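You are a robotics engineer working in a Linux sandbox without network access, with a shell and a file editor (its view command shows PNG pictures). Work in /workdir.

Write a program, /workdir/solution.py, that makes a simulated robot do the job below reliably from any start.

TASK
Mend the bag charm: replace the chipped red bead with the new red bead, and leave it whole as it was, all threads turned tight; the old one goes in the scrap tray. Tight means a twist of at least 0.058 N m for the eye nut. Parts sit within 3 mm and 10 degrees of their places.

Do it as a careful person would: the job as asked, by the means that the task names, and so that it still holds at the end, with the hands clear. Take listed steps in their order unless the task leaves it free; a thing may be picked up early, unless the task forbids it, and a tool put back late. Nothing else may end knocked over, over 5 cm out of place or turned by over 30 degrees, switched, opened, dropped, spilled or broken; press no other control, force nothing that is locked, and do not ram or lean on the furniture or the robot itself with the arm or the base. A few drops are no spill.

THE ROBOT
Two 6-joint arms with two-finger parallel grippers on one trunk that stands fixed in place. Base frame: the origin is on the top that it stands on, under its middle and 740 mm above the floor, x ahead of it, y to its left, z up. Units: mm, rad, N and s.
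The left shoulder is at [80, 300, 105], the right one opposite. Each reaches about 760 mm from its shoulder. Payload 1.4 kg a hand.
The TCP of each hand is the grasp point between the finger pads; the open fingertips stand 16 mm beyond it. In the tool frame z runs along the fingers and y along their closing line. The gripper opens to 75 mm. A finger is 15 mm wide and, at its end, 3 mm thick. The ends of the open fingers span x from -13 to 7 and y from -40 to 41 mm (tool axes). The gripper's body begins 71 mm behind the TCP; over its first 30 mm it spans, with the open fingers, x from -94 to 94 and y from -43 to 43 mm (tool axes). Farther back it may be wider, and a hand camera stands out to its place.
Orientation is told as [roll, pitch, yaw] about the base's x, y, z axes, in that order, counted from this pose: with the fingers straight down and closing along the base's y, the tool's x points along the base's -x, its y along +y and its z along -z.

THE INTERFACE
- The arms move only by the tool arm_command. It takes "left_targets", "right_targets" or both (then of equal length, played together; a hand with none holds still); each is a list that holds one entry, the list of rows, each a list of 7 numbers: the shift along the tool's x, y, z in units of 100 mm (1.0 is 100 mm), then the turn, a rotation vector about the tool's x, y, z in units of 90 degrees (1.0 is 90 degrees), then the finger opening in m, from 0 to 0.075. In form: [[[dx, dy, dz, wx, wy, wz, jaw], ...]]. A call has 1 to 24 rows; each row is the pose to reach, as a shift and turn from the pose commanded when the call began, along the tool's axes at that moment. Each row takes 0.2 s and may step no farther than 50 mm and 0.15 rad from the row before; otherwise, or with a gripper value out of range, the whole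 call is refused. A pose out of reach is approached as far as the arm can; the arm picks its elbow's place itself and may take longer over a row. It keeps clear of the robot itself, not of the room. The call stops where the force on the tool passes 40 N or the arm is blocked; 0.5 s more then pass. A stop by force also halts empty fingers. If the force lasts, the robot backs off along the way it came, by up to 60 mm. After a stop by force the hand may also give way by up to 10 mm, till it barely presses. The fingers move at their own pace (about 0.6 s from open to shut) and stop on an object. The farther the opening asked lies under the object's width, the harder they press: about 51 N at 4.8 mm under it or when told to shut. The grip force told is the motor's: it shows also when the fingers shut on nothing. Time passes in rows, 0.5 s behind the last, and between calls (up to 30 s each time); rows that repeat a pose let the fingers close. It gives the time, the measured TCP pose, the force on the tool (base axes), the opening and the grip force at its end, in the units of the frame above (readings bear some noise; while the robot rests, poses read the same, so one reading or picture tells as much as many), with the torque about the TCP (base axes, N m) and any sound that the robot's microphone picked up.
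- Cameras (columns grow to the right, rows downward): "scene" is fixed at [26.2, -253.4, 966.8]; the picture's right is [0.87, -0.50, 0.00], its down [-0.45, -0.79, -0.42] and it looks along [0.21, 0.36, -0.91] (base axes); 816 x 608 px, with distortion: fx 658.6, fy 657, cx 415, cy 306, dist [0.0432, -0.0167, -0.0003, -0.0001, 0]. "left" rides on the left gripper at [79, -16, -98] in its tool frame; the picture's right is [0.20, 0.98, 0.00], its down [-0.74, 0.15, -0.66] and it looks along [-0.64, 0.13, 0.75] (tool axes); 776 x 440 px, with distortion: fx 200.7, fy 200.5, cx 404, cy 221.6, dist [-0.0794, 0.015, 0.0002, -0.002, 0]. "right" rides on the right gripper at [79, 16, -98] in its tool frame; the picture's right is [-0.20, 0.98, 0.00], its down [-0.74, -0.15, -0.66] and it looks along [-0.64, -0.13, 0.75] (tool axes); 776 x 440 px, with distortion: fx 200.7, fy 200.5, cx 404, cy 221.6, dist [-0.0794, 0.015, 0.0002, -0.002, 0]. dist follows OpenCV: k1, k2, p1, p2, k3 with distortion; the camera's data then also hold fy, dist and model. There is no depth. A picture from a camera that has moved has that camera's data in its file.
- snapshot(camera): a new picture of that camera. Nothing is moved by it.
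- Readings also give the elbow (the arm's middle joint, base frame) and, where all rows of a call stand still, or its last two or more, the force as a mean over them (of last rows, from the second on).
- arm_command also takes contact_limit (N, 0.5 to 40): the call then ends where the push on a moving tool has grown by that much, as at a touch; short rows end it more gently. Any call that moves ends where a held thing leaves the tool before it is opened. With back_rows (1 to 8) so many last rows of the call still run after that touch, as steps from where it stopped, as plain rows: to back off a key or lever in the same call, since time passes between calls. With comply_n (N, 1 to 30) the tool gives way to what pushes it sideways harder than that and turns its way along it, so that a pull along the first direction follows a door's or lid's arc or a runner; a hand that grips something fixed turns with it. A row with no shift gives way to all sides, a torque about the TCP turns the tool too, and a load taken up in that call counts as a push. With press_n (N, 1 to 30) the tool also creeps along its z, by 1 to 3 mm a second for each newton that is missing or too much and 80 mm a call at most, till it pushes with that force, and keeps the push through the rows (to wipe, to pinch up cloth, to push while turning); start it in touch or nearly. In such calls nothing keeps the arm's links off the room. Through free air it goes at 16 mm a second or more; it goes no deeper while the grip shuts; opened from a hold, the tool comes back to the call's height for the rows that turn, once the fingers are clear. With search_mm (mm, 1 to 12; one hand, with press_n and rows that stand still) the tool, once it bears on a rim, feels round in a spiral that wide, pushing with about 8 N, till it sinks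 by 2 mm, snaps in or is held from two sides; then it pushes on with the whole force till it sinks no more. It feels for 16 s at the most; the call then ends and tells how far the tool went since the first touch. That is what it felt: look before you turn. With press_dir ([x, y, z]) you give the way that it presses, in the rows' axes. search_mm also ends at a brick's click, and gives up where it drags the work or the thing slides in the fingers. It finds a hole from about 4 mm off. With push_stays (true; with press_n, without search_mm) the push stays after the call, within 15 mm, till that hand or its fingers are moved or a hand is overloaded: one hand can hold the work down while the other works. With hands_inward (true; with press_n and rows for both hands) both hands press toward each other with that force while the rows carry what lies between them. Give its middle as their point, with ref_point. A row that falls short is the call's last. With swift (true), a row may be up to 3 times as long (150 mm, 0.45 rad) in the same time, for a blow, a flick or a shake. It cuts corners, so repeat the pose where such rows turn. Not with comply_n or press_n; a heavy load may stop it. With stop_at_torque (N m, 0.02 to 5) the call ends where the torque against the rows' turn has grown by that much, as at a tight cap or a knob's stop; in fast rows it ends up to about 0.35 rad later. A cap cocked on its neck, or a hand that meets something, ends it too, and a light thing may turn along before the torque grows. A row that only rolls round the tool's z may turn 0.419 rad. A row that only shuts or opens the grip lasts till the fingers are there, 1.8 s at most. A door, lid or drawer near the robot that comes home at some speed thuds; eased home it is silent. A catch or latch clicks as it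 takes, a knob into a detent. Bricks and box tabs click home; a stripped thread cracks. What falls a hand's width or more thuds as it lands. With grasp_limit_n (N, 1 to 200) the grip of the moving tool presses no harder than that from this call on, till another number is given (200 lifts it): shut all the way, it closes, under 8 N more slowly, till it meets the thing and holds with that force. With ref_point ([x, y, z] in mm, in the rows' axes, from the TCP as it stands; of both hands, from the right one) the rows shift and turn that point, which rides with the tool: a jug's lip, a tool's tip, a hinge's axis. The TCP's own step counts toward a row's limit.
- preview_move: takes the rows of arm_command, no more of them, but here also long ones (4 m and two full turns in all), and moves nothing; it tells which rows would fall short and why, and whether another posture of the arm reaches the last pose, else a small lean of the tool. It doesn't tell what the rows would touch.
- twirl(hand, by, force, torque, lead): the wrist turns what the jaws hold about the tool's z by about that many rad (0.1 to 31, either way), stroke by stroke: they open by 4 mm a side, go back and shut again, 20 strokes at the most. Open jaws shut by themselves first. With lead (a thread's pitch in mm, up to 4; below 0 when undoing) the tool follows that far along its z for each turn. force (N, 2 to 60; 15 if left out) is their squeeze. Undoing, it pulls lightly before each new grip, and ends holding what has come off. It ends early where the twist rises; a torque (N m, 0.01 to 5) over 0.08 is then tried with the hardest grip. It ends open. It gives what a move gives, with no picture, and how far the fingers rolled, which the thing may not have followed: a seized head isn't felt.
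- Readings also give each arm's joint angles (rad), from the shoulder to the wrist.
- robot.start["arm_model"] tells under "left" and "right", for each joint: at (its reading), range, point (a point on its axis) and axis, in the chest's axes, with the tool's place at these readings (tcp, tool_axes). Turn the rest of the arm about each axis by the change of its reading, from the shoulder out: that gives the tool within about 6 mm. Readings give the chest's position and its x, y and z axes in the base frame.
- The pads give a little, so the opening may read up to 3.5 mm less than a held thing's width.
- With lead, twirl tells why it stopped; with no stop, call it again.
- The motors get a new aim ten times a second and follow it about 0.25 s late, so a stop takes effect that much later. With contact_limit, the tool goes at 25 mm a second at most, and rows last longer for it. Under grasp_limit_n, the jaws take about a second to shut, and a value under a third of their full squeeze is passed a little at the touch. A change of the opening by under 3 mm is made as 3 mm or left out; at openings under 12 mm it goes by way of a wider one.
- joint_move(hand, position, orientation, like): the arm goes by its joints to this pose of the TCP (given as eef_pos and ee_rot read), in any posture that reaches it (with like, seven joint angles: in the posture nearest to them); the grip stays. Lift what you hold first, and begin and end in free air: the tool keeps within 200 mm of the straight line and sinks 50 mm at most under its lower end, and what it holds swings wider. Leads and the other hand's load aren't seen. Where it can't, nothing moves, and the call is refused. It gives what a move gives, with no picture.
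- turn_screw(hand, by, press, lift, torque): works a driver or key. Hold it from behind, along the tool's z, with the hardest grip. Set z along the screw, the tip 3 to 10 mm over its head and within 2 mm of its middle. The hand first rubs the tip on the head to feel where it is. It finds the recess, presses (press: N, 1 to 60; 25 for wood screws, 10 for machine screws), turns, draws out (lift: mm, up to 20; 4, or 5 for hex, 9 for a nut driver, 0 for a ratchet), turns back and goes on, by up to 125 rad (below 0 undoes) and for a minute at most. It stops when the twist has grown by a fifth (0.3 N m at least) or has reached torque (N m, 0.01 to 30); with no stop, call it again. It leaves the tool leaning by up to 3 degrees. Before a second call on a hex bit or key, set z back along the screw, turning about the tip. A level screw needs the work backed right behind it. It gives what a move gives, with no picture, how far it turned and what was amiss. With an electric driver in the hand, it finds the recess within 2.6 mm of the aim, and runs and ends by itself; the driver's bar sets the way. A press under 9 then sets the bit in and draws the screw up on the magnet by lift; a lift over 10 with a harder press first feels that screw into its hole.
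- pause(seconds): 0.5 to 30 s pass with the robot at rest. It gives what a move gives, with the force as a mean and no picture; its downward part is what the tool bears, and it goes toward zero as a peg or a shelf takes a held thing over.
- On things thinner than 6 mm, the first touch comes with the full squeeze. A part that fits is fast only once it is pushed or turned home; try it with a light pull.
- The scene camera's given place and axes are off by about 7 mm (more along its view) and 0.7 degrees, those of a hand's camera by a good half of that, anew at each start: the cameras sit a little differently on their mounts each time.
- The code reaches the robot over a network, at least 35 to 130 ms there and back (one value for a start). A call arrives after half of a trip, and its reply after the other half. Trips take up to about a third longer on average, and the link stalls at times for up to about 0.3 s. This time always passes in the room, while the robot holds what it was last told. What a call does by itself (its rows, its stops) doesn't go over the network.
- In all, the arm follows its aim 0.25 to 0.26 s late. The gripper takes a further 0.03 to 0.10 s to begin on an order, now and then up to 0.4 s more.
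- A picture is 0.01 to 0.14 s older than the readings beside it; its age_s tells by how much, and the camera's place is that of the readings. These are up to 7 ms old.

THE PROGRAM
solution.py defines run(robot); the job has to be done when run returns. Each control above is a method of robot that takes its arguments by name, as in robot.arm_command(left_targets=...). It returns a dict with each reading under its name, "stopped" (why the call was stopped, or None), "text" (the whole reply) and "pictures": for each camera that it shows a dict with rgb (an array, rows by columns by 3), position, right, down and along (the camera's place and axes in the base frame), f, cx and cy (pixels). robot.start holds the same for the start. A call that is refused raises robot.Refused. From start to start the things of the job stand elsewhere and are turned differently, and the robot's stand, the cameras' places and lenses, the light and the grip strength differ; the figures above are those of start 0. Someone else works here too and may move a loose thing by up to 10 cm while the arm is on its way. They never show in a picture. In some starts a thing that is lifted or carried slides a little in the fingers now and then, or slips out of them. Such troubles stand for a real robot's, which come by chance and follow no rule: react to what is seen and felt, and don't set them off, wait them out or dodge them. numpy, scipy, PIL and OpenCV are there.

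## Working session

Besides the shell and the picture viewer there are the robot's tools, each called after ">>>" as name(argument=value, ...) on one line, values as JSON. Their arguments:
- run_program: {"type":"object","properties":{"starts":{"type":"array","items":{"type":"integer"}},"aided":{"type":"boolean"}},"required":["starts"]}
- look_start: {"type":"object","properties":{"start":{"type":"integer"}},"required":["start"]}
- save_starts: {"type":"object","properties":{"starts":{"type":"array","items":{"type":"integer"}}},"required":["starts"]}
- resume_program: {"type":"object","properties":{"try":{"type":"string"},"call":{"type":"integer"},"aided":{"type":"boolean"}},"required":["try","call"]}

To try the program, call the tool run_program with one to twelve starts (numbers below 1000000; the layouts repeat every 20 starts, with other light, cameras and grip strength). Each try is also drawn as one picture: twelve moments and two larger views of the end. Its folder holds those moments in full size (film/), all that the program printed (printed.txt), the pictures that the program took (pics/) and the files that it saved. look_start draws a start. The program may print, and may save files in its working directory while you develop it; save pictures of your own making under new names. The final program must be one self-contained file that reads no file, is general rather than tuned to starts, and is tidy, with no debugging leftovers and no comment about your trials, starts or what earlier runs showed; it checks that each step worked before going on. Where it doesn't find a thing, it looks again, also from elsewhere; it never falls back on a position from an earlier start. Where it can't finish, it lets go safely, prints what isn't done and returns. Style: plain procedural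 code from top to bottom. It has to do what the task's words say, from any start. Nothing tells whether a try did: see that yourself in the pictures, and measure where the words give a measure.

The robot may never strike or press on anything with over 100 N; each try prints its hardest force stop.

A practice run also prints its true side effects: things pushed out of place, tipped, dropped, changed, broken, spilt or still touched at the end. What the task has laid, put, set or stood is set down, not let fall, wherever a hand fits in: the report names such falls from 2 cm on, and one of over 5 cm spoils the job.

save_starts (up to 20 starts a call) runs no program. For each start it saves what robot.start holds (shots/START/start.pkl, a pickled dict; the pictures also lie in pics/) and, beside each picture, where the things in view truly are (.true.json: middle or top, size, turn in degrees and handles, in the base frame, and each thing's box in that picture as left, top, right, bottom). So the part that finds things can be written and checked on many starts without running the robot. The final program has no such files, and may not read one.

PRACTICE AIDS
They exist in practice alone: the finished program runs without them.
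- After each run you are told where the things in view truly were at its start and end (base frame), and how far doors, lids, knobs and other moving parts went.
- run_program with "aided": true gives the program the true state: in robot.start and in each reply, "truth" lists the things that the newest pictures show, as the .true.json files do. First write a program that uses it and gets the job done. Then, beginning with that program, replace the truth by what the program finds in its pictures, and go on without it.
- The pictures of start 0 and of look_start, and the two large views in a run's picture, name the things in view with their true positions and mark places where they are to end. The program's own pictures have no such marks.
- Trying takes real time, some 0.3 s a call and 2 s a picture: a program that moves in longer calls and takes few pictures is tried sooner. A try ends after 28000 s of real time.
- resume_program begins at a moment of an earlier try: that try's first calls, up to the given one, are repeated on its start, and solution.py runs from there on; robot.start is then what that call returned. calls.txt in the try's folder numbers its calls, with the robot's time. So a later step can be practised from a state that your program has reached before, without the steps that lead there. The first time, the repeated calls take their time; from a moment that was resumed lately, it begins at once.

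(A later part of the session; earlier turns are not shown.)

>>> run_program(starts=[61,62,63,64,65,67,68,69], aided=true)

```text
start 61: the program ran to its end; ended at 666 s after 484 calls; force stops 0; side effects: none; picture: runs/026_start61/film.png
truly, at the start (base frame, mm): wooden bead middle [255.0, 50.0, 50.0], turned -90.0 degrees; turquoise bead middle [255.0, 50.0, 69.0], turned -90.0 degrees; brass spacer bead middle [255.0, 50.0, 83.0], turned -90.0 degrees; red bead middle [304.0, -63.0, 16.0], turned -71.0 degrees; brass spacer bead middle [255.0, 50.0, 115.0], turned -90.0 degrees; cream bead middle [255.0, 50.0, 128.0], turned -90.0 degrees; eye nut middle [255.0, 50.0, 152.0], turned -90.0 degrees; chipped red bead middle [255.0, 50.0, 99.0], turned -90.0 degrees; charm scrap top [280.0, -210.0, 4.0], turned -90.0 degrees; bead sorting tray middle [285.0, 245.0, 5.0], turned -90.0 degrees; scrap tray middle [280.0, -210.0, 9.0], turned -90.0 degrees; new bead tray middle [304.0, -63.0, 5.0], turned -71.0 degrees; charm bar middle [255.0, 50.0, 80.0], turned -90.0 degrees; leaflet middle [618.0, 51.0, 203.0], turned -90.0 degrees
truly, at the end (base frame, mm): wooden bead middle [255.0, 50.0, 50.0], turned -92.0 degrees; turquoise bead middle [255.0, 50.0, 69.0], turned -92.0 degrees; brass spacer bead middle [255.0, 50.0, 83.0], turned -92.0 degrees; red bead middle [256.0, 50.0, 99.0], turned -107.0 degrees; brass spacer bead middle [256.0, 50.0, 115.0], turned -38.0 degrees; cream bead middle [256.0, 50.0, 128.0], turned -87.0 degrees; eye nut middle [255.0, 50.0, 152.0], turned -95.0 degrees; chipped red bead middle [288.0, -204.0, 16.0], turned -83.0 degrees; charm scrap top [280.0, -210.0, 4.0], turned -90.0 degrees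; bead sorting tray middle [288.0, 247.0, 5.0], turned -90.0 degrees; scrap tray middle [280.0, -210.0, 9.0], turned -90.0 degrees; charm bar middle [255.0, 50.0, 80.0], turned -92.0 degrees; new bead tray middle [304.0, -63.0, 5.0], turned -71.0 degrees; leaflet middle [618.0, 51.0, 203.0], turned -90.0 degrees
inject spacer 2
Setback: the spacer slipped out of the fingers.
Setback: the spacer has swung in the fingers.
inject eye nut 7
Setback: the eye nut slipped out of the fingers.
The eye nut is down on its seat and took a twist of 0.15 N m.
The charm is mended, and the chipped bead lies in the scrap tray.

start 62: the program ran to its end; ended at 1054 s after 604 calls; force stops 0; side effects: none; picture: runs/026_start62/film.png
truly, at the start (base frame, mm): wooden bead middle [255.0, 50.0, 50.0], turned -90.0 degrees; turquoise bead middle [255.0, 50.0, 69.0], turned -90.0 degrees; brass spacer bead middle [255.0, 50.0, 83.0], turned -90.0 degrees; red bead middle [276.0, -85.0, 16.0], turned -112.0 degrees; brass spacer bead middle [255.0, 50.0, 115.0], turned -90.0 degrees; cream bead middle [255.0, 50.0, 128.0], turned -90.0 degrees; eye nut middle [255.0, 50.0, 152.0], turned -90.0 degrees; chipped red bead middle [255.0, 50.0, 99.0], turned -90.0 degrees; charm scrap top [280.0, -210.0, 4.0], turned -90.0 degrees; bead sorting tray middle [285.0, 245.0, 5.0], turned -90.0 degrees; scrap tray middle [280.0, -210.0, 9.0], turned -90.0 degrees; new bead tray middle [276.0, -85.0, 5.0], turned -112.0 degrees; charm bar middle [255.0, 50.0, 80.0], turned -90.0 degrees; leaflet middle [627.0, 50.0, 203.0], turned -90.0 degrees
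truly, at the end (base frame, mm): red bead middle [276.0, -85.0, 16.0], turned -112.0 degrees; brass spacer bead middle [255.0, 50.0, 115.0], turned -78.0 degrees; cream bead middle [255.0, 50.0, 128.0], turned -76.0 degrees; chipped red bead middle [255.0, 50.0, 99.0], turned -78.0 degrees; charm scrap top [280.0, -210.0, 4.0], turned -90.0 degrees; bead sorting tray middle [285.0, 245.0, 5.0], turned -90.0 degrees; scrap tray middle [280.0, -210.0, 9.0], turned -90.0 degrees; new bead tray middle [276.0, -85.0, 5.0], turned -112.0 degrees; charm bar middle [255.0, 50.0, 80.0], turned -89.0 degrees; leaflet middle [627.0, 50.0, 203.0], turned -90.0 degrees
inject eye nut 0
Setback: the eye nut slipped out of the fingers.
Setback: the eye nut is nowhere to be seen.
Setback: the eye nut is nowhere to be seen.
Setback: the eye nut is nowhere to be seen.
Setback: the eye nut is nowhere to be seen.
Setback: the eye nut is nowhere to be seen.
Setback: the eye nut is nowhere to be seen.
Setback: the eye nut is nowhere to be seen.
Setback: the eye nut is nowhere to be seen.
Setback: the eye nut is nowhere to be seen.
Stopped: the eye nut could not be brought to its place. Not done: eye nut -> aside; cream bead -> aside; spacer -> aside; chipped bead -> scrap tray; new bead -> bar; spacer -> bar; cream bead -> bar; eye nut -> bar

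start 63: the program crashed; ended at 346 s after 278 calls; force stops 0; side effects: none; picture: runs/026_start63/film.png
truly, at the start (base frame, mm): wooden bead middle [255.0, 100.0, 50.0], turned -90.0 degrees; turquoise bead middle [255.0, 100.0, 69.0], turned -90.0 degrees; brass spacer bead middle [255.0, 100.0, 83.0], turned -90.0 degrees; red bead middle [273.0, -17.0, 16.0], turned -89.0 degrees; brass spacer bead middle [255.0, 100.0, 115.0], turned -90.0 degrees; cream bead middle [255.0, 100.0, 128.0], turned -90.0 degrees; eye nut middle [255.0, 100.0, 152.0], turned -90.0 degrees; chipped red bead middle [255.0, 100.0, 99.0], turned -90.0 degrees; charm scrap top [280.0, -160.0, 4.0], turned -90.0 degrees; bead sorting tray middle [285.0, 295.0, 5.0], turned -90.0 degrees; scrap tray middle [280.0, -160.0, 9.0], turned -90.0 degrees; charm bar middle [255.0, 100.0, 80.0], turned -90.0 degrees; leaflet middle [627.0, 100.0, 203.0], turned -90.0 degrees; new bead tray middle [273.0, -17.0, 5.0], turned -89.0 degrees
truly, at the end (base frame, mm): wooden bead middle [255.0, 100.0, 50.0], turned -83.0 degrees; turquoise bead middle [255.0, 100.0, 69.0], turned -83.0 degrees; brass spacer bead middle [255.0, 100.0, 83.0], turned -83.0 degrees; red bead middle [255.0, 100.0, 99.0], turned -117.0 degrees; brass spacer bead middle [288.0, 174.0, 5.0], turned -60.0 degrees; cream bead middle [321.0, 217.0, 12.0], turned -91.0 degrees; eye nut middle [264.0, 219.0, 20.0], turned -61.0 degrees; chipped red bead middle [283.0, -153.0, 16.0], turned -75.0 degrees; charm scrap top [280.0, -160.0, 4.0], turned -90.0 degrees; charm bar middle [255.0, 100.0, 80.0], turned -89.0 degrees; bead sorting tray middle [283.0, 285.0, 5.0], turned -91.0 degrees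; new bead tray middle [272.0, -17.0, 5.0], turned -89.0 degrees; scrap tray middle [280.0, -160.0, 9.0], turned -90.0 degrees; leaflet middle [627.0, 100.0, 203.0], turned -90.0 degrees
inject spacer 5
Setback: the spacer slipped out of the fingers.
Traceback (most recent call last):
  File "solution.py", line 1715, in run
    bring(*steps[0])
    ~~~~~^^^^^^^^^^^
  File "solution.py", line 1668, in bring
    if advance(name, goal):
       ~~~~~~~^^^^^^^^^^^^
  File "solution.py", line 1659, in advance
    pick_up(name)
    ~~~~~~~^^^^^^
  File "solution.py", line 1310, in pick_up
    job["empty places"] += [place] * seen
                           ~~~~~~~~^~~~~~
TypeError: can't multiply sequence by non-int of type 'numpy.bool'

start 64: the program crashed; ended at 476 s after 365 calls; force stops 0; side effects: none; picture: runs/026_start64/film.png
truly, at the start (base frame, mm): wooden bead middle [255.0, 50.0, 50.0], turned -90.0 degrees; turquoise bead middle [255.0, 50.0, 69.0], turned -90.0 degrees; brass spacer bead middle [255.0, 50.0, 83.0], turned -90.0 degrees; red bead middle [292.0, -76.0, 16.0], turned -83.0 degrees; brass spacer bead middle [255.0, 50.0, 115.0], turned -90.0 degrees; cream bead middle [255.0, 50.0, 128.0], turned -90.0 degrees; eye nut middle [255.0, 50.0, 152.0], turned -90.0 degrees; chipped red bead middle [255.0, 50.0, 99.0], turned -90.0 degrees; charm scrap top [280.0, -210.0, 4.0], turned -90.0 degrees; bead sorting tray middle [285.0, 245.0, 5.0], turned -90.0 degrees; scrap tray middle [280.0, -210.0, 9.0], turned -90.0 degrees; new bead tray middle [292.0, -76.0, 5.0], turned -83.0 degrees; leaflet middle [616.0, 120.0, 203.0], turned -90.0 degrees; charm bar middle [255.0, 50.0, 80.0], turned -90.0 degrees
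truly, at the end (base frame, mm): wooden bead middle [255.0, 50.0, 50.0], turned -76.0 degrees; turquoise bead middle [255.0, 50.0, 69.0], turned -76.0 degrees; brass spacer bead middle [255.0, 50.0, 83.0], turned -75.0 degrees; red bead middle [254.0, 50.0, 99.0], turned -108.0 degrees; brass spacer bead middle [260.0, 138.0, 8.0], turned 122.0 degrees; cream bead middle [315.0, 180.0, 12.0], turned -77.0 degrees; eye nut middle [259.0, 181.0, 20.0], turned 121.0 degrees; chipped red bead middle [283.0, -201.0, 16.0], turned -76.0 degrees; charm scrap top [280.0, -210.0, 4.0], turned -90.0 degrees; charm bar middle [255.0, 50.0, 80.0], turned -89.0 degrees; bead sorting tray middle [285.0, 245.0, 5.0], turned -90.0 degrees; new bead tray middle [292.0, -76.0, 5.0], turned -83.0 degrees; scrap tray middle [280.0, -210.0, 9.0], turned -90.0 degrees; leaflet middle [616.0, 120.0, 203.0], turned -90.0 degrees
inject eye nut 0
Setback: the eye nut slipped out of the fingers.
inject spacer 5
Setback: the spacer slipped out of the fingers.
Traceback (most recent call last):
  File "solution.py", line 1715, in run
    bring(*steps[0])
    ~~~~~^^^^^^^^^^^
  File "solution.py", line 1668, in bring
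    if advance(name, goal):
       ~~~~~~~^^^^^^^^^^^^
  File "solution.py", line 1659, in advance
    pick_up(name)
    ~~~~~~~^^^^^^
  File "solution.py", line 1310, in pick_up
    job["empty places"] += [place] * seen
                           ~~~~~~~~^~~~~~
TypeError: can't multiply sequence by non-int of type 'numpy.bool'

start 65: the program ran to its end; ended at 602 s after 446 calls; force stops 0; side effects: none; picture: runs/026_start65/film.png
truly, at the start (base frame, mm): wooden bead middle [255.0, 150.0, 50.0], turned -90.0 degrees; turquoise bead middle [255.0, 150.0, 69.0], turned -90.0 degrees; red bead middle [301.0, 12.0, 16.0], turned -66.0 degrees; brass spacer bead middle [255.0, 150.0, 115.0], turned -90.0 degrees; cream bead middle [255.0, 150.0, 128.0], turned -90.0 degrees; eye nut middle [255.0, 150.0, 152.0], turned -90.0 degrees; chipped red bead middle [255.0, 150.0, 99.0], turned -90.0 degrees; charm scrap top [280.0, -110.0, 4.0], turned -90.0 degrees; bead sorting tray middle [285.0, 345.0, 5.0], turned -90.0 degrees; charm bar middle [255.0, 150.0, 80.0], turned -90.0 degrees; scrap tray middle [280.0, -110.0, 9.0], turned -90.0 degrees; leaflet middle [615.0, 172.0, 203.0], turned -90.0 degrees; new bead tray middle [301.0, 12.0, 5.0], turned -66.0 degrees
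truly, at the end (base frame, mm): wooden bead middle [255.0, 150.0, 50.0], turned -90.0 degrees; turquoise bead middle [255.0, 150.0, 69.0], turned -90.0 degrees; brass spacer bead middle [255.0, 150.0, 83.0], turned -90.0 degrees; red bead middle [255.0, 149.0, 99.0], turned -95.0 degrees; brass spacer bead middle [255.0, 149.0, 115.0], turned 159.0 degrees; cream bead middle [255.0, 150.0, 128.0], turned -91.0 degrees; eye nut middle [255.0, 150.0, 152.0], turned -66.0 degrees; chipped red bead middle [284.0, -99.0, 16.0], turned -70.0 degrees; charm scrap top [280.0, -110.0, 4.0], turned -90.0 degrees; bead sorting tray middle [285.0, 344.0, 5.0], turned -90.0 degrees; charm bar middle [255.0, 150.0, 80.0], turned -91.0 degrees; scrap tray middle [280.0, -110.0, 9.0], turned -90.0 degrees; leaflet middle [615.0, 172.0, 203.0], turned -90.0 degrees; new bead tray middle [301.0, 12.0, 5.0], turned -65.0 degrees
inject chipped bead 3
Setback: the chipped bead slipped out of the fingers.
inject spacer 5
Setback: the spacer slipped out of the fingers.
Setback: the spacer has swung in the fingers.
The eye nut is down on its seat and took a twist of 0.10 N m.
The charm is mended, and the chipped bead lies in the scrap tray.

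start 67: the program ran to its end; ended at 712 s after 496 calls; force stops 0; side effects: none; picture: runs/026_start67/film.png
truly, at the start (base frame, mm): wooden bead middle [255.0, 100.0, 50.0], turned -90.0 degrees; turquoise bead middle [255.0, 100.0, 69.0], turned -90.0 degrees; brass spacer bead middle [255.0, 100.0, 83.0], turned -90.0 degrees; red bead middle [330.0, -32.0, 16.0], turned -88.0 degrees; brass spacer bead middle [255.0, 100.0, 115.0], turned -90.0 degrees; cream bead middle [255.0, 100.0, 128.0], turned -90.0 degrees; eye nut middle [255.0, 100.0, 152.0], turned -90.0 degrees; chipped red bead middle [255.0, 100.0, 99.0], turned -90.0 degrees; charm scrap top [151.0, 65.0, 4.0], turned 173.0 degrees; bead sorting tray middle [285.0, 295.0, 5.0], turned -90.0 degrees; charm bar middle [255.0, 100.0, 80.0], turned -90.0 degrees; new bead tray middle [330.0, -32.0, 5.0], turned -88.0 degrees; leaflet middle [627.0, 100.0, 203.0], turned -90.0 degrees; scrap tray middle [151.0, 65.0, 9.0], turned 173.0 degrees
truly, at the end (base frame, mm): wooden bead middle [255.0, 100.0, 50.0], turned -91.0 degrees; turquoise bead middle [255.0, 100.0, 69.0], turned -91.0 degrees; brass spacer bead middle [255.0, 100.0, 83.0], turned -91.0 degrees; red bead middle [255.0, 100.0, 99.0], turned -112.0 degrees; brass spacer bead middle [255.0, 100.0, 115.0], turned 11.0 degrees; cream bead middle [255.0, 100.0, 128.0], turned -119.0 degrees; eye nut middle [255.0, 100.0, 152.0], turned -75.0 degrees; chipped red bead middle [155.0, 72.0, 16.0], turned -95.0 degrees; charm scrap top [151.0, 65.0, 4.0], turned 173.0 degrees; bead sorting tray middle [285.0, 295.0, 5.0], turned -90.0 degrees; charm bar middle [255.0, 100.0, 80.0], turned -92.0 degrees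; scrap tray middle [151.0, 65.0, 9.0], turned 173.0 degrees; new bead tray middle [331.0, -32.0, 5.0], turned -88.0 degrees; leaflet middle [627.0, 100.0, 203.0], turned -90.0 degrees
inject cream bead 1
Setback: the cream bead slipped out of the fingers.
inject spacer 5
Setback: the spacer slipped out of the fingers.
Setback: the spacer is nowhere to be seen.
Setback: the spacer has swung in the fingers.
The eye nut is down on its seat and took a twist of 0.17 N m.
The charm is mended, and the chipped bead lies in the scrap tray.

start 68: the program crashed; ended at 334 s after 264 calls; force stops 0; side effects: none; picture: runs/026_start68/film.png
truly, at the start (base frame, mm): wooden bead middle [255.0, 100.0, 50.0], turned -90.0 degrees; turquoise bead middle [255.0, 100.0, 69.0], turned -90.0 degrees; brass spacer bead middle [255.0, 100.0, 83.0], turned -90.0 degrees; red bead middle [211.0, -25.0, 16.0], turned -107.0 degrees; brass spacer bead middle [255.0, 100.0, 115.0], turned -90.0 degrees; cream bead middle [255.0, 100.0, 128.0], turned -90.0 degrees; eye nut middle [255.0, 100.0, 152.0], turned -90.0 degrees; chipped red bead middle [255.0, 100.0, 99.0], turned -90.0 degrees; charm scrap top [280.0, -160.0, 4.0], turned -90.0 degrees; bead sorting tray middle [285.0, 295.0, 5.0], turned -90.0 degrees; scrap tray middle [280.0, -160.0, 9.0], turned -90.0 degrees; charm bar middle [255.0, 100.0, 80.0], turned -90.0 degrees; leaflet middle [621.0, 76.0, 203.0], turned -89.0 degrees; new bead tray middle [211.0, -25.0, 5.0], turned -107.0 degrees
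truly, at the end (base frame, mm): wooden bead middle [255.0, 99.0, 50.0], turned -80.0 degrees; turquoise bead middle [255.0, 99.0, 69.0], turned -80.0 degrees; red bead middle [255.0, 100.0, 99.0], turned -119.0 degrees; brass spacer bead middle [293.0, 241.0, 9.0], turned -66.0 degrees; cream bead middle [328.0, 230.0, 12.0], turned -79.0 degrees; eye nut middle [270.0, 230.0, 20.0], turned -63.0 degrees; chipped red bead middle [282.0, -155.0, 16.0], turned -73.0 degrees; charm scrap top [280.0, -160.0, 4.0], turned -90.0 degrees; bead sorting tray middle [288.0, 296.0, 5.0], turned -89.0 degrees; charm bar middle [255.0, 100.0, 80.0], turned -90.0 degrees; scrap tray middle [280.0, -160.0, 9.0], turned -90.0 degrees; new bead tray middle [211.0, -25.0, 5.0], turned -107.0 degrees; leaflet middle [621.0, 76.0, 203.0], turned -89.0 degrees
inject spacer 2
Setback: the spacer slipped out of the fingers.
Traceback (most recent call last):
  File "solution.py", line 1715, in run
    bring(*steps[0])
    ~~~~~^^^^^^^^^^^
  File "solution.py", line 1668, in bring
    if advance(name, goal):
       ~~~~~~~^^^^^^^^^^^^
  File "solution.py", line 1659, in advance
    pick_up(name)
    ~~~~~~~^^^^^^
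  File "solution.py", line 1310, in pick_up
    job["empty places"] += [place] * seen
                           ~~~~~~~~^~~~~~
TypeError: can't multiply sequence by non-int of type 'numpy.bool'

start 69: the program ran to its end; ended at 608 s after 436 calls; force stops 0; side effects: none; picture: runs/026_start69/film.png
truly, at the start (base frame, mm): wooden bead middle [255.0, 0.0, 50.0], turned -90.0 degrees; turquoise bead middle [255.0, 0.0, 69.0], turned -90.0 degrees; brass spacer bead middle [255.0, 0.0, 83.0], turned -90.0 degrees; red bead middle [335.0, -138.0, 16.0], turned -97.0 degrees; brass spacer bead middle [255.0, 0.0, 115.0], turned -90.0 degrees; cream bead middle [255.0, 0.0, 128.0], turned -90.0 degrees; eye nut middle [255.0, 0.0, 152.0], turned -90.0 degrees; chipped red bead middle [255.0, 0.0, 99.0], turned -90.0 degrees; charm scrap top [280.0, -260.0, 4.0], turned -90.0 degrees; scrap tray middle [280.0, -260.0, 9.0], turned -90.0 degrees; bead sorting tray middle [285.0, 195.0, 5.0], turned -90.0 degrees; new bead tray middle [335.0, -138.0, 5.0], turned -97.0 degrees; charm bar middle [255.0, 0.0, 80.0], turned -90.0 degrees; leaflet middle [627.0, 0.0, 203.0], turned -90.0 degrees
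truly, at the end (base frame, mm): wooden bead middle [254.0, 0.0, 50.0], turned -89.0 degrees; turquoise bead middle [254.0, 0.0, 69.0], turned -89.0 degrees; brass spacer bead middle [254.0, 0.0, 83.0], turned -89.0 degrees; red bead middle [255.0, 0.0, 99.0], turned -109.0 degrees; brass spacer bead middle [255.0, 0.0, 115.0], turned -91.0 degrees; cream bead middle [255.0, 0.0, 128.0], turned -19.0 degrees; eye nut middle [255.0, 0.0, 152.0], turned -94.0 degrees; chipped red bead middle [282.0, -262.0, 16.0], turned 62.0 degrees; charm scrap top [280.0, -260.0, 4.0], turned -90.0 degrees; scrap tray middle [280.0, -260.0, 9.0], turned -90.0 degrees; bead sorting tray middle [289.0, 196.0, 5.0], turned -89.0 degrees; new bead tray middle [335.0, -138.0, 5.0], turned -96.0 degrees; charm bar middle [255.0, 0.0, 80.0], turned -92.0 degrees
inject cream bead 1
Setback: the cream bead slipped out of the fingers.
inject chipped bead 3
Setback: the chipped bead slipped out of the fingers.
Setback: the spacer is not to be seen at its seat.
The eye nut is down on its seat and took a twist of 0.19 N m.
The charm is mended, and the chipped bead lies in the scrap tray.
```

```bash
cd /workdir && wc -l dev/c1.py dev/c2.py dev/devtools.py && cat dev/c1.py
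```

```text
  623 dev/c1.py
 1031 dev/c2.py
   70 dev/devtools.py
 1724 total
import cv2
import numpy as np
from scipy.spatial.transform import Rotation

HANDS = ("left", "right")
JOINTS = [0, 1, 3, 4, 5, 6]
FINGERS_DOWN = np.diag([-1.0, 1.0, -1.0])
UP = np.array([0.0, 0.0, 1.0])
DEG = np.pi / 180

# Spread of the arm's errors: joint zeros, base tilt, base shift, then the play of the moment.
PLAY = np.r_[[0.9] * 3, [0.25 * DEG] * 3]
ERROR_SPREAD = np.r_[1 * DEG, 1.5 * DEG, 1.5 * DEG, [3 * DEG] * 3, 1 * DEG, 1 * DEG, 3 * DEG, 25, 25, 8, PLAY]

job = {}
arms = {}


# ---------------------------------------------------------------- shapes

def turn(vector):
    return cv2.Rodrigues(np.asarray(vector, float))[0]


def turn_of(matrix):
    return Rotation.from_matrix(matrix).as_rotvec()


def wrap(angle, period=2 * np.pi):
    return (angle + period / 2) % period - period / 2


def unit(vector):
    return vector / (np.linalg.norm(vector, axis=-1, keepdims=True) + 1e-12)


def level(vector):
    return vector * [1, 1, 0]


def apart(a, b):
    """Distance as seen from above."""
    return np.linalg.norm(level(a - b), axis=-1)


def heading(yaw):
    return np.array([np.cos(yaw), np.sin(yaw), 0.0])


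def yaw_of(vector):
    return np.arctan2(vector[1], vector[0])


def attitude(yaw, tilt):
    """Tool axes with the fingers leaning from straight down toward the heading yaw."""
    return turn(UP * yaw) @ turn([0, -tilt, 0]) @ FINGERS_DOWN


def lathe(profile, sides=32):
    a = np.arange(sides) * 2 * np.pi / sides
    return np.concatenate([np.c_[r * np.cos(a), r * np.sin(a), np.full(sides, z)] for r, z in profile])


def bead_shape(width, height):
    a = np.linspace(-1, 1, 11) * np.arcsin(height / width)
    return lathe(zip(width / 2 * np.cos(a), width / 2 * np.sin(a)))


def box_shape(length, width, *heights):
    return np.array([[x * length / 2, y * width / 2, z] for x in (-1, 1) for y in (-1, 1) for z in heights])


def finger_shapes(opening, colour=None):
    """Each fingertip and, never matched but hiding what lies behind, the rest of that finger."""
    tip = [(7, 0, 14.7), (7, 2.1, 14.7), (5.7, 0, 16), (5.7, 1.7, 16), (-4.1, 0, 16), (-4.1, 1.7, 16),
           (8.3, 0.2, 4), (8.3, 3.5, 4), (-17, 0.2, 4), (-17, 3, 4)]
    rest = [(8.5, -0.5, 5), (8.5, 5, 5), (-17, -0.5, 5), (-17, 5, 5),
            (22, -0.5, -60), (22, 25, -60), (-55, -0.5, -40), (-55, 12, -40)]
    return [(np.array([[x, side * (opening / 2 + y), z] for x, y, z in points]), shade)
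            for points, shade in ((tip, colour), (rest, None)) for side in (-1, 1)]


HOLDER = ([(box_shape(79.7, 120, 0.5, 7.1), "teal")]
          + [(lathe([(3.5, 7.1), (3.5, 7.5)], 16) + [x, y, 0], "steel") for x in (-28, 28) for y in (-48, 48)]
          + [(box_shape(39.5, 39.5, 7.1, 32.4), None), (box_shape(39, 39, 32.9), "steel")])
KEPT_BEADS = [(bead_shape(21, 17) + 49.3 * UP, "brown"), (bead_shape(23.8, 19.9) + 68.1 * UP, "teal"),
              (bead_shape(17.7, 9) + 83.1 * UP, "brass")]
RING = lathe([(8.35 + 1.5 * np.cos(a), 1.5 * np.sin(a)) for a in np.linspace(-1.57, 1.57, 5)])[:, [0, 2, 1]]
# Shapes are given about the point that the fingers take: a bead's middle, the middle of the nut's eye.
# That point lies foot above the part's underside, seat above the bench when on the bar, and at grip in the tool.
# A part that lies on its side is taken across its girth, waist below that point.
# A part counts as seen where a picture bears out at least that share of its outline.
RED_BEAD = dict(width=27, girth=27, waist=0, foot=11.3, seat=98.8, hand="right", tilt=28 * DEG,
                grip=np.array([1, 0, 11.5]), shapes=[(bead_shape(26.9, 22.6), "red")])
PARTS = {
    "chipped bead": dict(RED_BEAD, least=0.3),
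    "new bead": dict(RED_BEAD, least=0.55),
    "spacer": dict(width=18, girth=18, waist=0, foot=4.5, seat=115.2, hand="left", tilt=20 * DEG, least=0.55,
                   grip=np.array([2.5, 0, 13]), shapes=[(bead_shape(17.7, 9), "brass")]),
    "cream bead": dict(width=21, girth=21, waist=0, foot=7.8, seat=127.4, hand="left", tilt=20 * DEG, least=0.55,
                       grip=np.array([1, 0, 12]), shapes=[(bead_shape(20.8, 15.4), "cream")]),
    "eye nut": dict(width=3, girth=15, waist=16.5, foot=21.9, seat=157.7, hand="left", tilt=28 * DEG, least=0.55,
                    grip=np.array([1, 0, 11.5]), shapes=[(lathe([(7.45, -21.9), (7.45, -11)]), "brass"), (RING, "brass")]),
}
TIP = 144.0  # height of the bar's upper end
TIGHT = 0.10  # N m: the 0.058 asked for, with a margin for the wrist's rough sense of torque
LOW_TILT = 38 * DEG  # the most that a hand can lean with its fingertips on the bench
# Length, width and height of each tray's grey, and the height of its rim.
TRAYS = {"sorting tray": (140, 190, 4, 9), "scrap tray": (90, 106, 9, 18)}
TRAY_FLOOR = 4.0
CELL = 3.0
BENCH = np.stack(np.meshgrid(np.arange(40, 520, CELL), np.arange(-480, 560, CELL), 0.0, indexing="ij"), -1)[:, :, 0]


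# ---------------------------------------------------------------- pictures

def pixels(cam, points):
    """Picture places of points given in the camera's own axes."""
    x, y = points[..., 0] / points[..., 2], points[..., 1] / points[..., 2]
    k1, k2, p1, p2, k3 = cam["dist"]
    r2 = x * x + y * y
    gain = 1 + r2 * (k1 + r2 * (k2 + r2 * k3))
    return np.stack([cam["f"] * (x * gain + 2 * p1 * x * y + p2 * (r2 + 2 * x * x)) + cam["cx"],
                     cam["fy"] * (y * gain + p1 * (r2 + 2 * y * y) + 2 * p2 * x * y) + cam["cy"]], -1)


def sight_line(cam, pixel):
    lens = np.array([[cam["f"], 0, cam["cx"]], [0, cam["fy"], cam["cy"]], [0, 0, 1]])
    flat = cv2.undistortPoints(np.array([[pixel]], float), lens, np.array(cam["dist"], float))[0, 0]
    return unit(np.r_[flat, 1])


def seen_from(cam, bodies):
    return [((points - cam["p"]) @ cam["R"], colour) for points, colour in bodies]


def placed(bodies, p, R):
    return [(points @ R.T + p, colour) for points, colour in bodies]


def sample(image, places):
    places = places.astype(np.float32)
    return cv2.remap(image, places[..., 0], places[..., 1], cv2.INTER_CUBIC, borderMode=cv2.BORDER_REPLICATE)


def balanced(rgb):
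    """The picture with exposure and colour cast levelled on the wooden bench."""
    image = cv2.GaussianBlur(rgb.astype(np.float32), (0, 0), 0.6)
    r, g, b = image[:len(image) // 2:3, ::3].reshape(-1, 3).T
    wood = (g > 70) & (r < 250) & (r > 1.06 * g) & (r < 1.34 * g) & (b > 0.62 * g) & (b < 0.88 * g)
    if wood.sum() < 300:
        return image
    return image * np.float32([190 / np.median(r[wood]), 160 / np.median(g[wood]), 120 / np.median(b[wood])])


def ramp(value, zero, one):
    return np.clip((value - zero) / (one - zero), 0, 1)


def tints(rgb):
    """Brightness, and the shares of red over green and of green over blue."""
    total = rgb[..., 0] + rgb[..., 1] + rgb[..., 2] + 15
    return total, (rgb[..., 0] - rgb[..., 1]) / total, (rgb[..., 1] - rgb[..., 2]) / total


def likeness(rgb, colour):
    r, g = rgb[..., 0], rgb[..., 1]
    total, warm, yellow = tints(rgb)
    if colour == "teal":
        return ramp(-warm, 0, 0.04)
    if colour == "red":
        return ramp(warm, 0.13, 0.22) * ramp(yellow, 0.12, 0.07) * ramp(r, 40, 70)
    if colour == "brass":
        return ramp(yellow, 0.11, 0.16) * ramp(warm, 0.26, 0.2)
    if colour == "cream":
        return ramp(warm + yellow, 0.135, 0.11) * ramp(warm + yellow, 0.025, 0.05) * ramp(total, 190, 250)
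    if colour == "steel":
        return ramp(abs(warm + yellow), 0.09, 0.05) * ramp(total, 200, 300)
    if colour == "grey":
        return ramp(warm + yellow, 0.08, 0.04) * ramp(-warm, 0.06, 0.04) * ramp(total, 160, 220)
    if colour == "brown":
        return ramp(warm, 0.08, 0.12) * ramp(r, 150, 120)
    return ramp(np.maximum(r, g), 115, 85) * ramp(abs(warm), 0.12, 0.08)


def borders(inside, outside, colour):
    """How well (0 to 1) two colours pass for the two sides of an outline."""
    (total, warm, yellow), (other_total, _, other_yellow) = tints(inside), tints(outside)
    if colour == "hole":
        return ramp(other_total / total, 1.0, 1.4)
    if colour == "cream":
        shaded = ramp(warm + yellow, 0.24, 0.19) * ramp(warm + yellow, 0, 0.03) * ramp(total, 90, 130)
        return shaded * (1 - 0.5 * likeness(outside, colour))
    if colour == "brass":
        glint = ramp(total, 480, 560) * ramp(total - other_total, 60, 140)
        return np.maximum(glint, ramp(yellow - other_yellow, 0.015, 0.06) * ramp(yellow, 0.05, 0.09) * ramp(warm, 0.26, 0.2))
    return likeness(inside, colour) * (1 - 0.8 * likeness(outside, colour))


def outlines(cam, bodies):
    """Points along the free outline of each convex body (camera's axes; later ones hide earlier ones)."""
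    flats = [(points[:, :2] / np.maximum(points[:, 2:], 1) * cam["f"]).astype(np.float32) for points, _ in bodies]
    hulls = [cv2.convexHull(flat, returnPoints=False)[:, 0] for flat in flats]
    height, width = cam["image"].shape[:2]
    found = []
    for body, (points, colour) in enumerate(bodies):
        if colour is None or points[:, 2].min() < 20:
            continue
        a, b = hulls[body], np.roll(hulls[body], -1)
        sides = flats[body][b] - flats[body][a]
        run = np.r_[0, np.cumsum(np.linalg.norm(sides, axis=1) + 1e-6)]
        stations = np.arange(0.5, run[-1], max(1.0, run[-1] / 150))
        side = np.searchsorted(run, stations) - 1
        share = (stations - run[side]) / np.diff(run)[side]
        a, b = a[side], b[side]
        flat = flats[body][a] + share[:, None] * sides[side]
        free = np.linalg.norm(flat, axis=1) < 2 * cam["f"]
        for other in range(body + 1, len(bodies)):
            corners = flats[other][hulls[other]]
            outward = unit((np.roll(corners, -1, 0) - corners)[:, ::-1] * [1, -1])
            free &= (flat @ outward.T - (corners * outward).sum(1)).max(1) > 1.5
        share = (share * points[a, 2] / (share * points[a, 2] + (1 - share) * points[b, 2]))[:, None]
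        spots = points[a] + share * (points[b] - points[a])
        places = pixels(cam, spots)
        normals = unit(pixels(cam, spots + 0.01 * (points[b] - points[a])) - places)[:, ::-1] * [1, -1]
        free &= (places > 3).all(1) & (places < [width - 4, height - 4]).all(1)
        if free.any():
            found.append(dict(body=body, colour=colour, a=a[free], b=b[free], share=share[free],
                              places=places[free], normals=normals[free]))
    return found


def nearest_edges(cam, line, reach):
    """For each outline point: how far along its normal an edge of that colour lies, and how clear it is."""
    steps = np.arange(-reach - 2.5, reach + 2.51, 0.5)
    across = line["places"][:, None] + steps[None, :, None] * line["normals"][:, None]
    along = 0.7 * (line["normals"][:, ::-1] * [1, -1])[:, None]
    colours = (sample(cam["image"], across + along) + sample(cam["image"], across - along)) / 2
    light = colours ** 2 / (1.6 * colours.mean((1, 2), keepdims=True) + 10)
    jump = np.linalg.norm(light[:, 6:-2] - light[:, 2:-6], axis=2)
    own = np.maximum(borders(colours[:, :-8], colours[:, 8:], line["colour"]),
                     borders(colours[:, 1:-7], colours[:, 7:-1], line["colour"]))
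    before, here, after = jump[:, :-2], jump[:, 1:-1], jump[:, 2:]
    score = here / (here + 25) * own[:, 1:-1] * (here >= before) * (here > after)
    score = score * np.exp(-0.3 * (steps[5:-5] / reach) ** 2)
    best = np.arange(len(score)), score.argmax(1)
    bend = np.minimum(before[best] - 2 * here[best] + after[best], -1e-6)
    clear = score[best] > 0.15
    return (steps[5:-5][best[1]] + 0.25 * (before[best] - after[best]) / bend) * clear, score[best] * clear


def fit_outlines(scene, start, reaches):
    """Fit unknowns (each counted in its own spread) so that the outlines of scene(x) lie on picture edges.

    scene(x) lists (camera, bodies in its axes). Gives x, its covariance and, for each (view, body),
    the numbers of outline points that matched and that were tried.
    """
    x = np.array(start, float)
    eye = np.eye(len(x))
    for reach in reaches:
        views = scene(x)
        lines = [dict(line, view=k) for k, view in enumerate(views) for line in outlines(*view)]
        if not lines:
            return x, eye, {}

        def along_normals(state):
            out = []
            for line in lines:
                cam, bodies = state[line["view"]]
                points = bodies[line["body"]][0]
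                spots = points[line["a"]] + line["share"] * (points[line["b"]] - points[line["a"]])
                out.append((pixels(cam, spots) * line["normals"]).sum(1))
            return np.concatenate(out)

        edges = [nearest_edges(views[line["view"]][0], line, reach) for line in lines]
        gap, weight = (np.concatenate(column) for column in zip(*edges))
        now = along_normals(views)
        slope = np.stack([(along_normals(scene(x + 1e-4 * e)) - now) * 1e4 for e in eye], 1)
        step = np.zeros(len(x))
        for scale in np.geomspace(reach, max(0.35, reach / 5), 8):
            trust = 4 * weight / (1 + ((slope @ step - gap) / scale) ** 2) ** 2
            stiffness = slope.T @ (slope * trust[:, None]) + eye
            step = np.linalg.solve(stiffness, slope.T @ (trust * gap) - x)
        x = x + step
    matched = np.split((weight > 0) & (abs(slope @ step - gap) < 0.8), np.cumsum([len(e[0]) for e in edges])[:-1])
    job["last_fit"] = (views, lines, edges, matched)  #DEV
    return x, np.linalg.inv(stiffness), {(l["view"], l["body"]): (m.sum(), len(m)) for l, m in zip(lines, matched)}


def matched_share(matches, view, bodies):
    counts = np.sum([(0, 1)] + [matches.get((view, body), (0, 0)) for body in bodies], 0)
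    return counts[0] / counts[1]


def best_shift(cam, bodies, span):
    """The shift in pixels that lays the outlines best on edges of their colours, and its score."""
    grid = np.arange(-span, span + 1.0, max(1, span // 20))
    shifts = np.stack(np.meshgrid(grid, grid), -1).reshape(-1, 1, 2)
    total = -0.01 * np.linalg.norm(shifts[:, 0], axis=1)
    for line in outlines(cam, bodies):
        places, normals = shifts + line["places"][::2], (1.5 + span / 40) * line["normals"][::2]
        inside, outside = sample(cam["image"], places - normals), sample(cam["image"], places + normals)
        jump = np.linalg.norm(inside - outside, axis=-1)
        total += (jump / (jump + 40) * borders(inside, outside, line["colour"])).sum(1)
    return shifts[total.argmax(), 0], total.max()


# ---------------------------------------------------------------- arms

def read_pose(hand):
    reading = job["reading"]
    return (np.array(reading[hand + "_eef_pos"], float),
            Rotation.from_euler("xyz", reading[hand + "_ee_rot"]).as_matrix() @ FINGERS_DOWN)


def read_joints(hand):
    return np.array(job["reading"][hand + "_joint angles"])[JOINTS]


def opening(hand):
    return job["reading"][hand + "_gripper_width"]


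def set_up_arm(hand):
    model, chest = job["reading"]["arm_model"][hand], np.array(job["reading"]["chest position"])
    picture = job["reading"]["pictures"][hand]
    p, R = read_pose(hand)
    lens_axes = Rotation.from_matrix(np.array([picture[k] for k in ("right", "down", "along")]).T).as_matrix()
    arms[hand] = dict(
        at=np.array(model["at"])[JOINTS], range=np.array(model["range"])[JOINTS],
        points=np.array(model["point"])[JOINTS] + chest, axes=unit(np.array(model["axis"])[JOINTS]),
        tcp=p, tool=R, lens=R.T @ (picture["position"] - p), lens_axes=R.T @ lens_axes,
        error=np.zeros(18), doubt=np.diag(ERROR_SPREAD ** 2), jaw=75.0, held=None)


def links(hand, q):
    """Joint places and axes, and the tool's pose, at these joint angles."""
    arm = arms[hand]
    R, shift, points, axes = np.eye(3), np.zeros(3), [], []
    for point, axis, angle in zip(arm["points"], arm["axes"], q - arm["at"]):
        points.append(R @ point + shift)
        axes.append(R @ axis)
        R = R @ turn(axis * angle)
        shift = points[-1] - R @ point
    return np.array(points), np.array(axes), R @ arm["tcp"] + shift, R @ arm["tool"]


def posture(hand, p, R, q=None):
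    """Joint angles for a read pose, and the room left to the nearest joint limit (below 0: out of reach)."""
    arm = arms[hand]
    if q is None:
        q = np.array([0, 0, 1.7, 1.1, 1.57, 0])
        q[0] = arm["axes"][0, 2] * bearing(hand, p)
    for _ in range(25):
        points, axes, tcp, tool = links(hand, q)
        miss = np.r_[p - tcp, 200 * cv2.Rodrigues(R @ tool.T)[0][:, 0]]
        if np.linalg.norm(miss) < 0.05:
            stretch = q[2] - 15 * DEG
            return q, min(stretch, (q - arm["range"][:, 0]).min(), (arm["range"][:, 1] - q).min())
        slope = np.c_[np.cross(axes, tcp - points), 200 * axes].T
        step = np.linalg.solve(slope.T @ slope + 25 * np.eye(6), slope.T @ miss)
        q = q + step * min(1, 0.5 / abs(step).max())
    return q, -1.0


def bearing(hand, p):
    return yaw_of(p - arms[hand]["points"][0])


def error_map(hand, q):
    """How the arm's errors shift and turn the tool at these joint angles."""
    points, axes, tcp, _ = links(hand, q)
    points, axes = np.r_[points, [[250, 0, 100]] * 3], np.r_[axes, np.eye(3)]
    return np.c_[np.c_[np.cross(axes, tcp - points), axes].T, np.eye(6)[:, :3], np.eye(6)]


def pose(hand):
    """Where the tool truly is, as far as is known."""
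    p, R = read_pose(hand)
    error = error_map(hand, read_joints(hand)) @ arms[hand]["error"]
    return p + error[:3], turn(error[3:]) @ R


def as_read(hand, p, R, q=None):
    """What the readings have to be for a true pose, with the joint angles and their room."""
    read_p, read_R = p, R
    for _ in range(3):
        q, room = posture(hand, read_p, read_R, q)
        error = error_map(hand, q) @ arms[hand]["error"]
        read_p, read_R = p - error[:3], turn(-error[3:]) @ R
    return read_p, read_R, q, room


def take_reading(reply):
    """Keep the new readings; the further an arm went, the less its last look says about its play."""
    before = {hand: read_pose(hand) for hand in HANDS}
    job["reading"] = reply
    for hand in HANDS:
        p, R = read_pose(hand)
        way = np.linalg.norm(p - before[hand][0]) + 150 * np.linalg.norm(turn_of(R @ before[hand][1].T))
        keep = np.r_[np.ones(12), [np.exp(-way / 40)] * 6]
        arm = arms[hand]
        arm["error"] = arm["error"] * keep
        arm["doubt"] = arm["doubt"] * np.outer(keep, keep) + np.diag((1 - keep ** 2) * ERROR_SPREAD ** 2)


def check_grip(hand):
    """Fingers that have closed much further have lost their part."""
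    held = arms[hand]["held"]
    if held and opening(hand) < 0.5 * held["width"]:
        arms[hand]["held"] = None
        raise RuntimeError(f"the {held['name']} slipped out of the fingers")
    if held:
        job["last seen"][held["name"]] = held_point(hand)


def held_point(hand):
    p, R = pose(hand)
    return p + R @ arms[hand]["held"]["p"]


def send(hand, goals, jaw=None, pace=35.0, rest=0, **options):
    """Run the tool through read poses at pace mm a row; gives why the robot stopped, or None."""
    arm = arms[hand]
    if jaw is not None:
        arm["jaw"] = float(jaw)
    way = [read_pose(hand)]
    for p, R in goals:
        p0, R0 = way[-1]
        spin = turn_of(R @ R0.T)
        count = max(1, int(np.ceil(max(np.linalg.norm(p - p0), 280 * np.linalg.norm(spin)) / pace)))
        way += [(p0 + (p - p0) * k / count, turn(spin * k / count) @ R0) for k in range(1, count + 1)]
    way += [way[-1]] * rest
    for first in range(0, len(way) - 1, 24):
        p0, R0 = way[first]
        rows = [[*(R0.T @ (p - p0) / 100), *(turn_of(R0.T @ R) / (np.pi / 2)), arm["jaw"] / 1000]
                for p, R in way[first + 1:first + 25]]
        reply = job["robot"].arm_command(**{hand + "_targets": [np.array(rows).tolist()]}, **options)
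        take_reading(reply)
        dev_call(hand, reply)  #DEV
        check_grip(hand)
        if reply["stopped"] or "out of reach" in reply["text"]:
            return reply["stopped"] or "out of reach"
    return None


def in_reach(hand, goals):
    """Whether the robot says that it can run through these true poses."""
    p0, R0 = read_pose(hand)
    reads = [as_read(hand, p, R)[:2] for p, R in goals]
    rows = [[*(R0.T @ (p - p0) / 100), *(turn_of(R0.T @ R) / (np.pi / 2)), arms[hand]["jaw"] / 1000] for p, R in reads]
    return "fall short" not in job["robot"].preview_move(**{hand + "_targets": [np.array(rows).tolist()]})["text"]


def move(hand, goals, **options):
    """Run the tool through true poses."""
    q, reads = read_joints(hand), []
    for p, R in goals:
        read_p, read_R, q, _ = as_read(hand, p, R, q)
        reads.append((read_p, read_R))
    return send(hand, reads, **options)


def set_jaw(hand, width, **options):
    return send(hand, [read_pose(hand)], jaw=width, **options)


def settle(hand, p, R, within=0.6, tries=6):
    """Work off the joints' friction until the tool stands at a true pose."""
    for _ in range(tries):
        now_p, now_R = pose(hand)
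        if np.linalg.norm(now_p - p) < within and np.linalg.norm(turn_of(R @ now_R.T)) < 0.8 * DEG:
            return True
        move(hand, [(p, R)], pace=15)
    return False


# ---------------------------------------------------------------- looking

def picture(hand):
    cam = dict(job["robot"].snapshot(camera=hand)["pictures"][hand])
    dev_picture(hand, cam)  #DEV
    cam["image"] = balanced(cam["rgb"])
    return mounted(cam, hand, *pose(hand))


def mounted(cam, hand, p, R):
    return dict(cam, p=p + R @ arms[hand]["lens"], R=R @ arms[hand]["lens_axes"])


def own_fingers(hand, colour=None):
    """The hand's fingers in the axes of its own camera."""
    arm = arms[hand]
    return seen_from(dict(p=arm["lens"], R=arm["lens_axes"]), finger_shapes(opening(hand), colour))


def fit_lens_to_fingers(hand, cam):
    """Find from the two fingertips how the camera sits on its mount."""
    fingers = own_fingers(hand, "dark")
    rows, gaps = [], []
    for tip, rest in ((fingers[0], fingers[2]), (fingers[1], fingers[3])):
        shift, _ = best_shift(cam, [tip, rest], 18)
        point = tip[0][0]
        rows.append(np.stack([pixels(cam, point + e) - pixels(cam, point) for e in np.eye(3)], 1))
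        gaps.append(shift)
    start = np.linalg.lstsq(np.vstack(rows), np.concatenate(gaps), rcond=None)[0]

    def scene(x):
        return [(cam, placed(fingers, 4 * x[:3], turn(UP * x[3] * 0.3 * DEG)))]

    x, _, matches = fit_outlines(scene, np.r_[start / 4, 0], [3, 2, 1.5, 1.5])
    dev_fit("fingers", 4 * x[:3], matches)  #DEV
    if min(matched_share(matches, 0, [0]), matched_share(matches, 0, [1])) < 0.6 or abs(x[:3]).max() > 3.5:
        return False
    arm = arms[hand]
    arm["lens_axes"] = arm["lens_axes"] @ turn(-UP * x[3] * 0.3 * DEG)
    arm["lens"] = arm["lens"] - arm["lens_axes"] @ (4 * x[:3])
    return True


def uncovered(cam, bodies):
    """Mask of the picture's pixels that these bodies leave free."""
    mask = np.ones(cam["image"].shape[:2], np.float32)
    for points, _ in seen_from(cam, bodies):
        points = points[points[:, 2] > 0.4 * np.linalg.norm(points, axis=1)]
        if len(points) > 2:
            cv2.fillConvexPoly(mask, cv2.convexHull(np.int32(pixels(cam, points))), 0)
    return mask


def bench_map(cam, colour, height, hidden):
    """The bench from above, cell by cell: 0.5 where it has that colour, -0.5 where not, 0 where unseen."""
    points = (BENCH + height * UP - cam["p"]) @ cam["R"]
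    ahead = points[..., 2] > 0.42 * np.linalg.norm(points, axis=-1)
    places = np.float32(pixels(cam, np.where(ahead[..., None], points, UP)))
    seen = ahead * cv2.remap(uncovered(cam, hidden), places[..., 0], places[..., 1], cv2.INTER_NEAREST)
    return np.float32((likeness(sample(cam["image"], places), colour) - 0.5) * seen)


def best_rectangle(like, length, width):
    """Middle and yaw of the rectangle that a bench map fills best, with a clear rim, and whether that convinces."""
    reach = int(np.hypot(length, width) / 2 / CELL) + 8
    x, y = np.mgrid[-reach:reach + 1, -reach:reach + 1] * CELL
    best = -np.inf
    for yaw in np.arange(-90, 90, 4) * DEG:
        beyond = np.maximum(abs(x * np.cos(yaw) + y * np.sin(yaw)) - length / 2,
                            abs(y * np.cos(yaw) - x * np.sin(yaw)) - width / 2)
        inner, rim = beyond <= 0, (beyond > 0) & (beyond <= 15)
        pattern = np.float32(inner / inner.sum() - rim / rim.sum())
        score = cv2.filter2D(like, -1, pattern, borderType=cv2.BORDER_CONSTANT)
        if score.max() > best:
            best, cell, turned, weights = score.max(), np.unravel_index(score.argmax(), score.shape), yaw, abs(pattern)
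    seen = cv2.filter2D(np.float32(like != 0) / 2, -1, weights, borderType=cv2.BORDER_CONSTANT)[cell]
    say("RECT", length, round(best, 2), round(seen, 2))  #DEV
    return BENCH[cell], turned, best > max(0.35, 0.7 * seen)


def on_bar(height):
    return job["holder"] + height * UP


def threaded_bodies(but=None):
    """The parts that sit on the bar with no hand on them."""
    skipped = [but] + [arm["held"]["name"] for arm in arms.values() if arm["held"]]
    parts = [PARTS[name] for name in job["threaded"] if name not in skipped]
    return [body for part in parts for body in placed(part["shapes"], on_bar(part["seat"]), np.eye(3))]


def blank(bodies):
    """The same bodies, only to hide what lies behind them."""
    return [(points, None) for points, _ in bodies]


def hand_bodies(hand):
    """What the hand hides: the part in it and its fingers."""
    held = arms[hand]["held"]
    bodies = blank(placed(PARTS[held["name"]]["shapes"], held["p"], held["R"])) if held else []
    return placed(bodies + finger_shapes(opening(hand)), *pose(hand))


def look(hand, steady=True):
    """Take a picture and, where it shows the holder, learn the arm's errors from it.

    The beads that stay on the bar help with that, unless the hand may have moved the bar (not steady).
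    """
    arm = arms[hand]
    cam = dict(picture(hand), fixed=False)
    p, R = read_pose(hand)
    effect = error_map(hand, read_joints(hand))
    doubt = arm["doubt"] + np.diag(np.r_[np.zeros(12), (0.4 * PLAY) ** 2])
    spread = np.linalg.cholesky(effect @ doubt @ effect.T)
    known = effect @ arm["error"]
    marks = placed(HOLDER + (KEPT_BEADS if steady else blank(KEPT_BEADS)), job["holder"], turn(UP * job["holder yaw"]))
    marks += blank(threaded_bodies())
    hidden = seen_from(cam, hand_bodies(hand))

    def camera(x):
        error = known + spread @ x
        return mounted(cam, hand, p + error[:3], turn(error[3:]) @ R)

    def scene(x):
        return [(cam, seen_from(camera(x), marks) + hidden)]

    def plate_place(x):
        return pixels(cam, scene(x)[0][1][0][0].mean(0))

    x = np.zeros(6)
    if scene(x)[0][1][0][0][:, 2].min() < 20:
        return cam
    slope = np.stack([plate_place(0.01 * e) - plate_place(x) for e in np.eye(6)], 1) / 0.01
    span = int(np.clip(3 * np.linalg.norm(slope), 5, 60))
    if span > 8:
        bodies = [(points, colour if colour == "teal" else None) for points, colour in scene(x)[0][1]]
        x += np.linalg.pinv(slope) @ best_shift(cam, bodies, span)[0]
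    x, cover, matches = fit_outlines(scene, x, [8, 5, 3, 2, 1.5, 1.5] if span > 8 else [4, 2.5, 1.5, 1.5])
    dev_fit("look " + hand, x, matches)  #DEV
    details = matched_share(matches, 0, range(1, len(HOLDER) + len(KEPT_BEADS)))
    if matches.get((0, 0), (0, 0))[0] < 40 or matched_share(matches, 0, [0]) < 0.6 or details < 0.35:
        return cam
    gain = doubt @ effect.T @ np.linalg.inv(spread).T
    arm["error"] = arm["error"] + gain @ x
    arm["doubt"] = doubt - gain @ (np.eye(6) - cover) @ gain.T
    return dict(camera(x), fixed=True)
```

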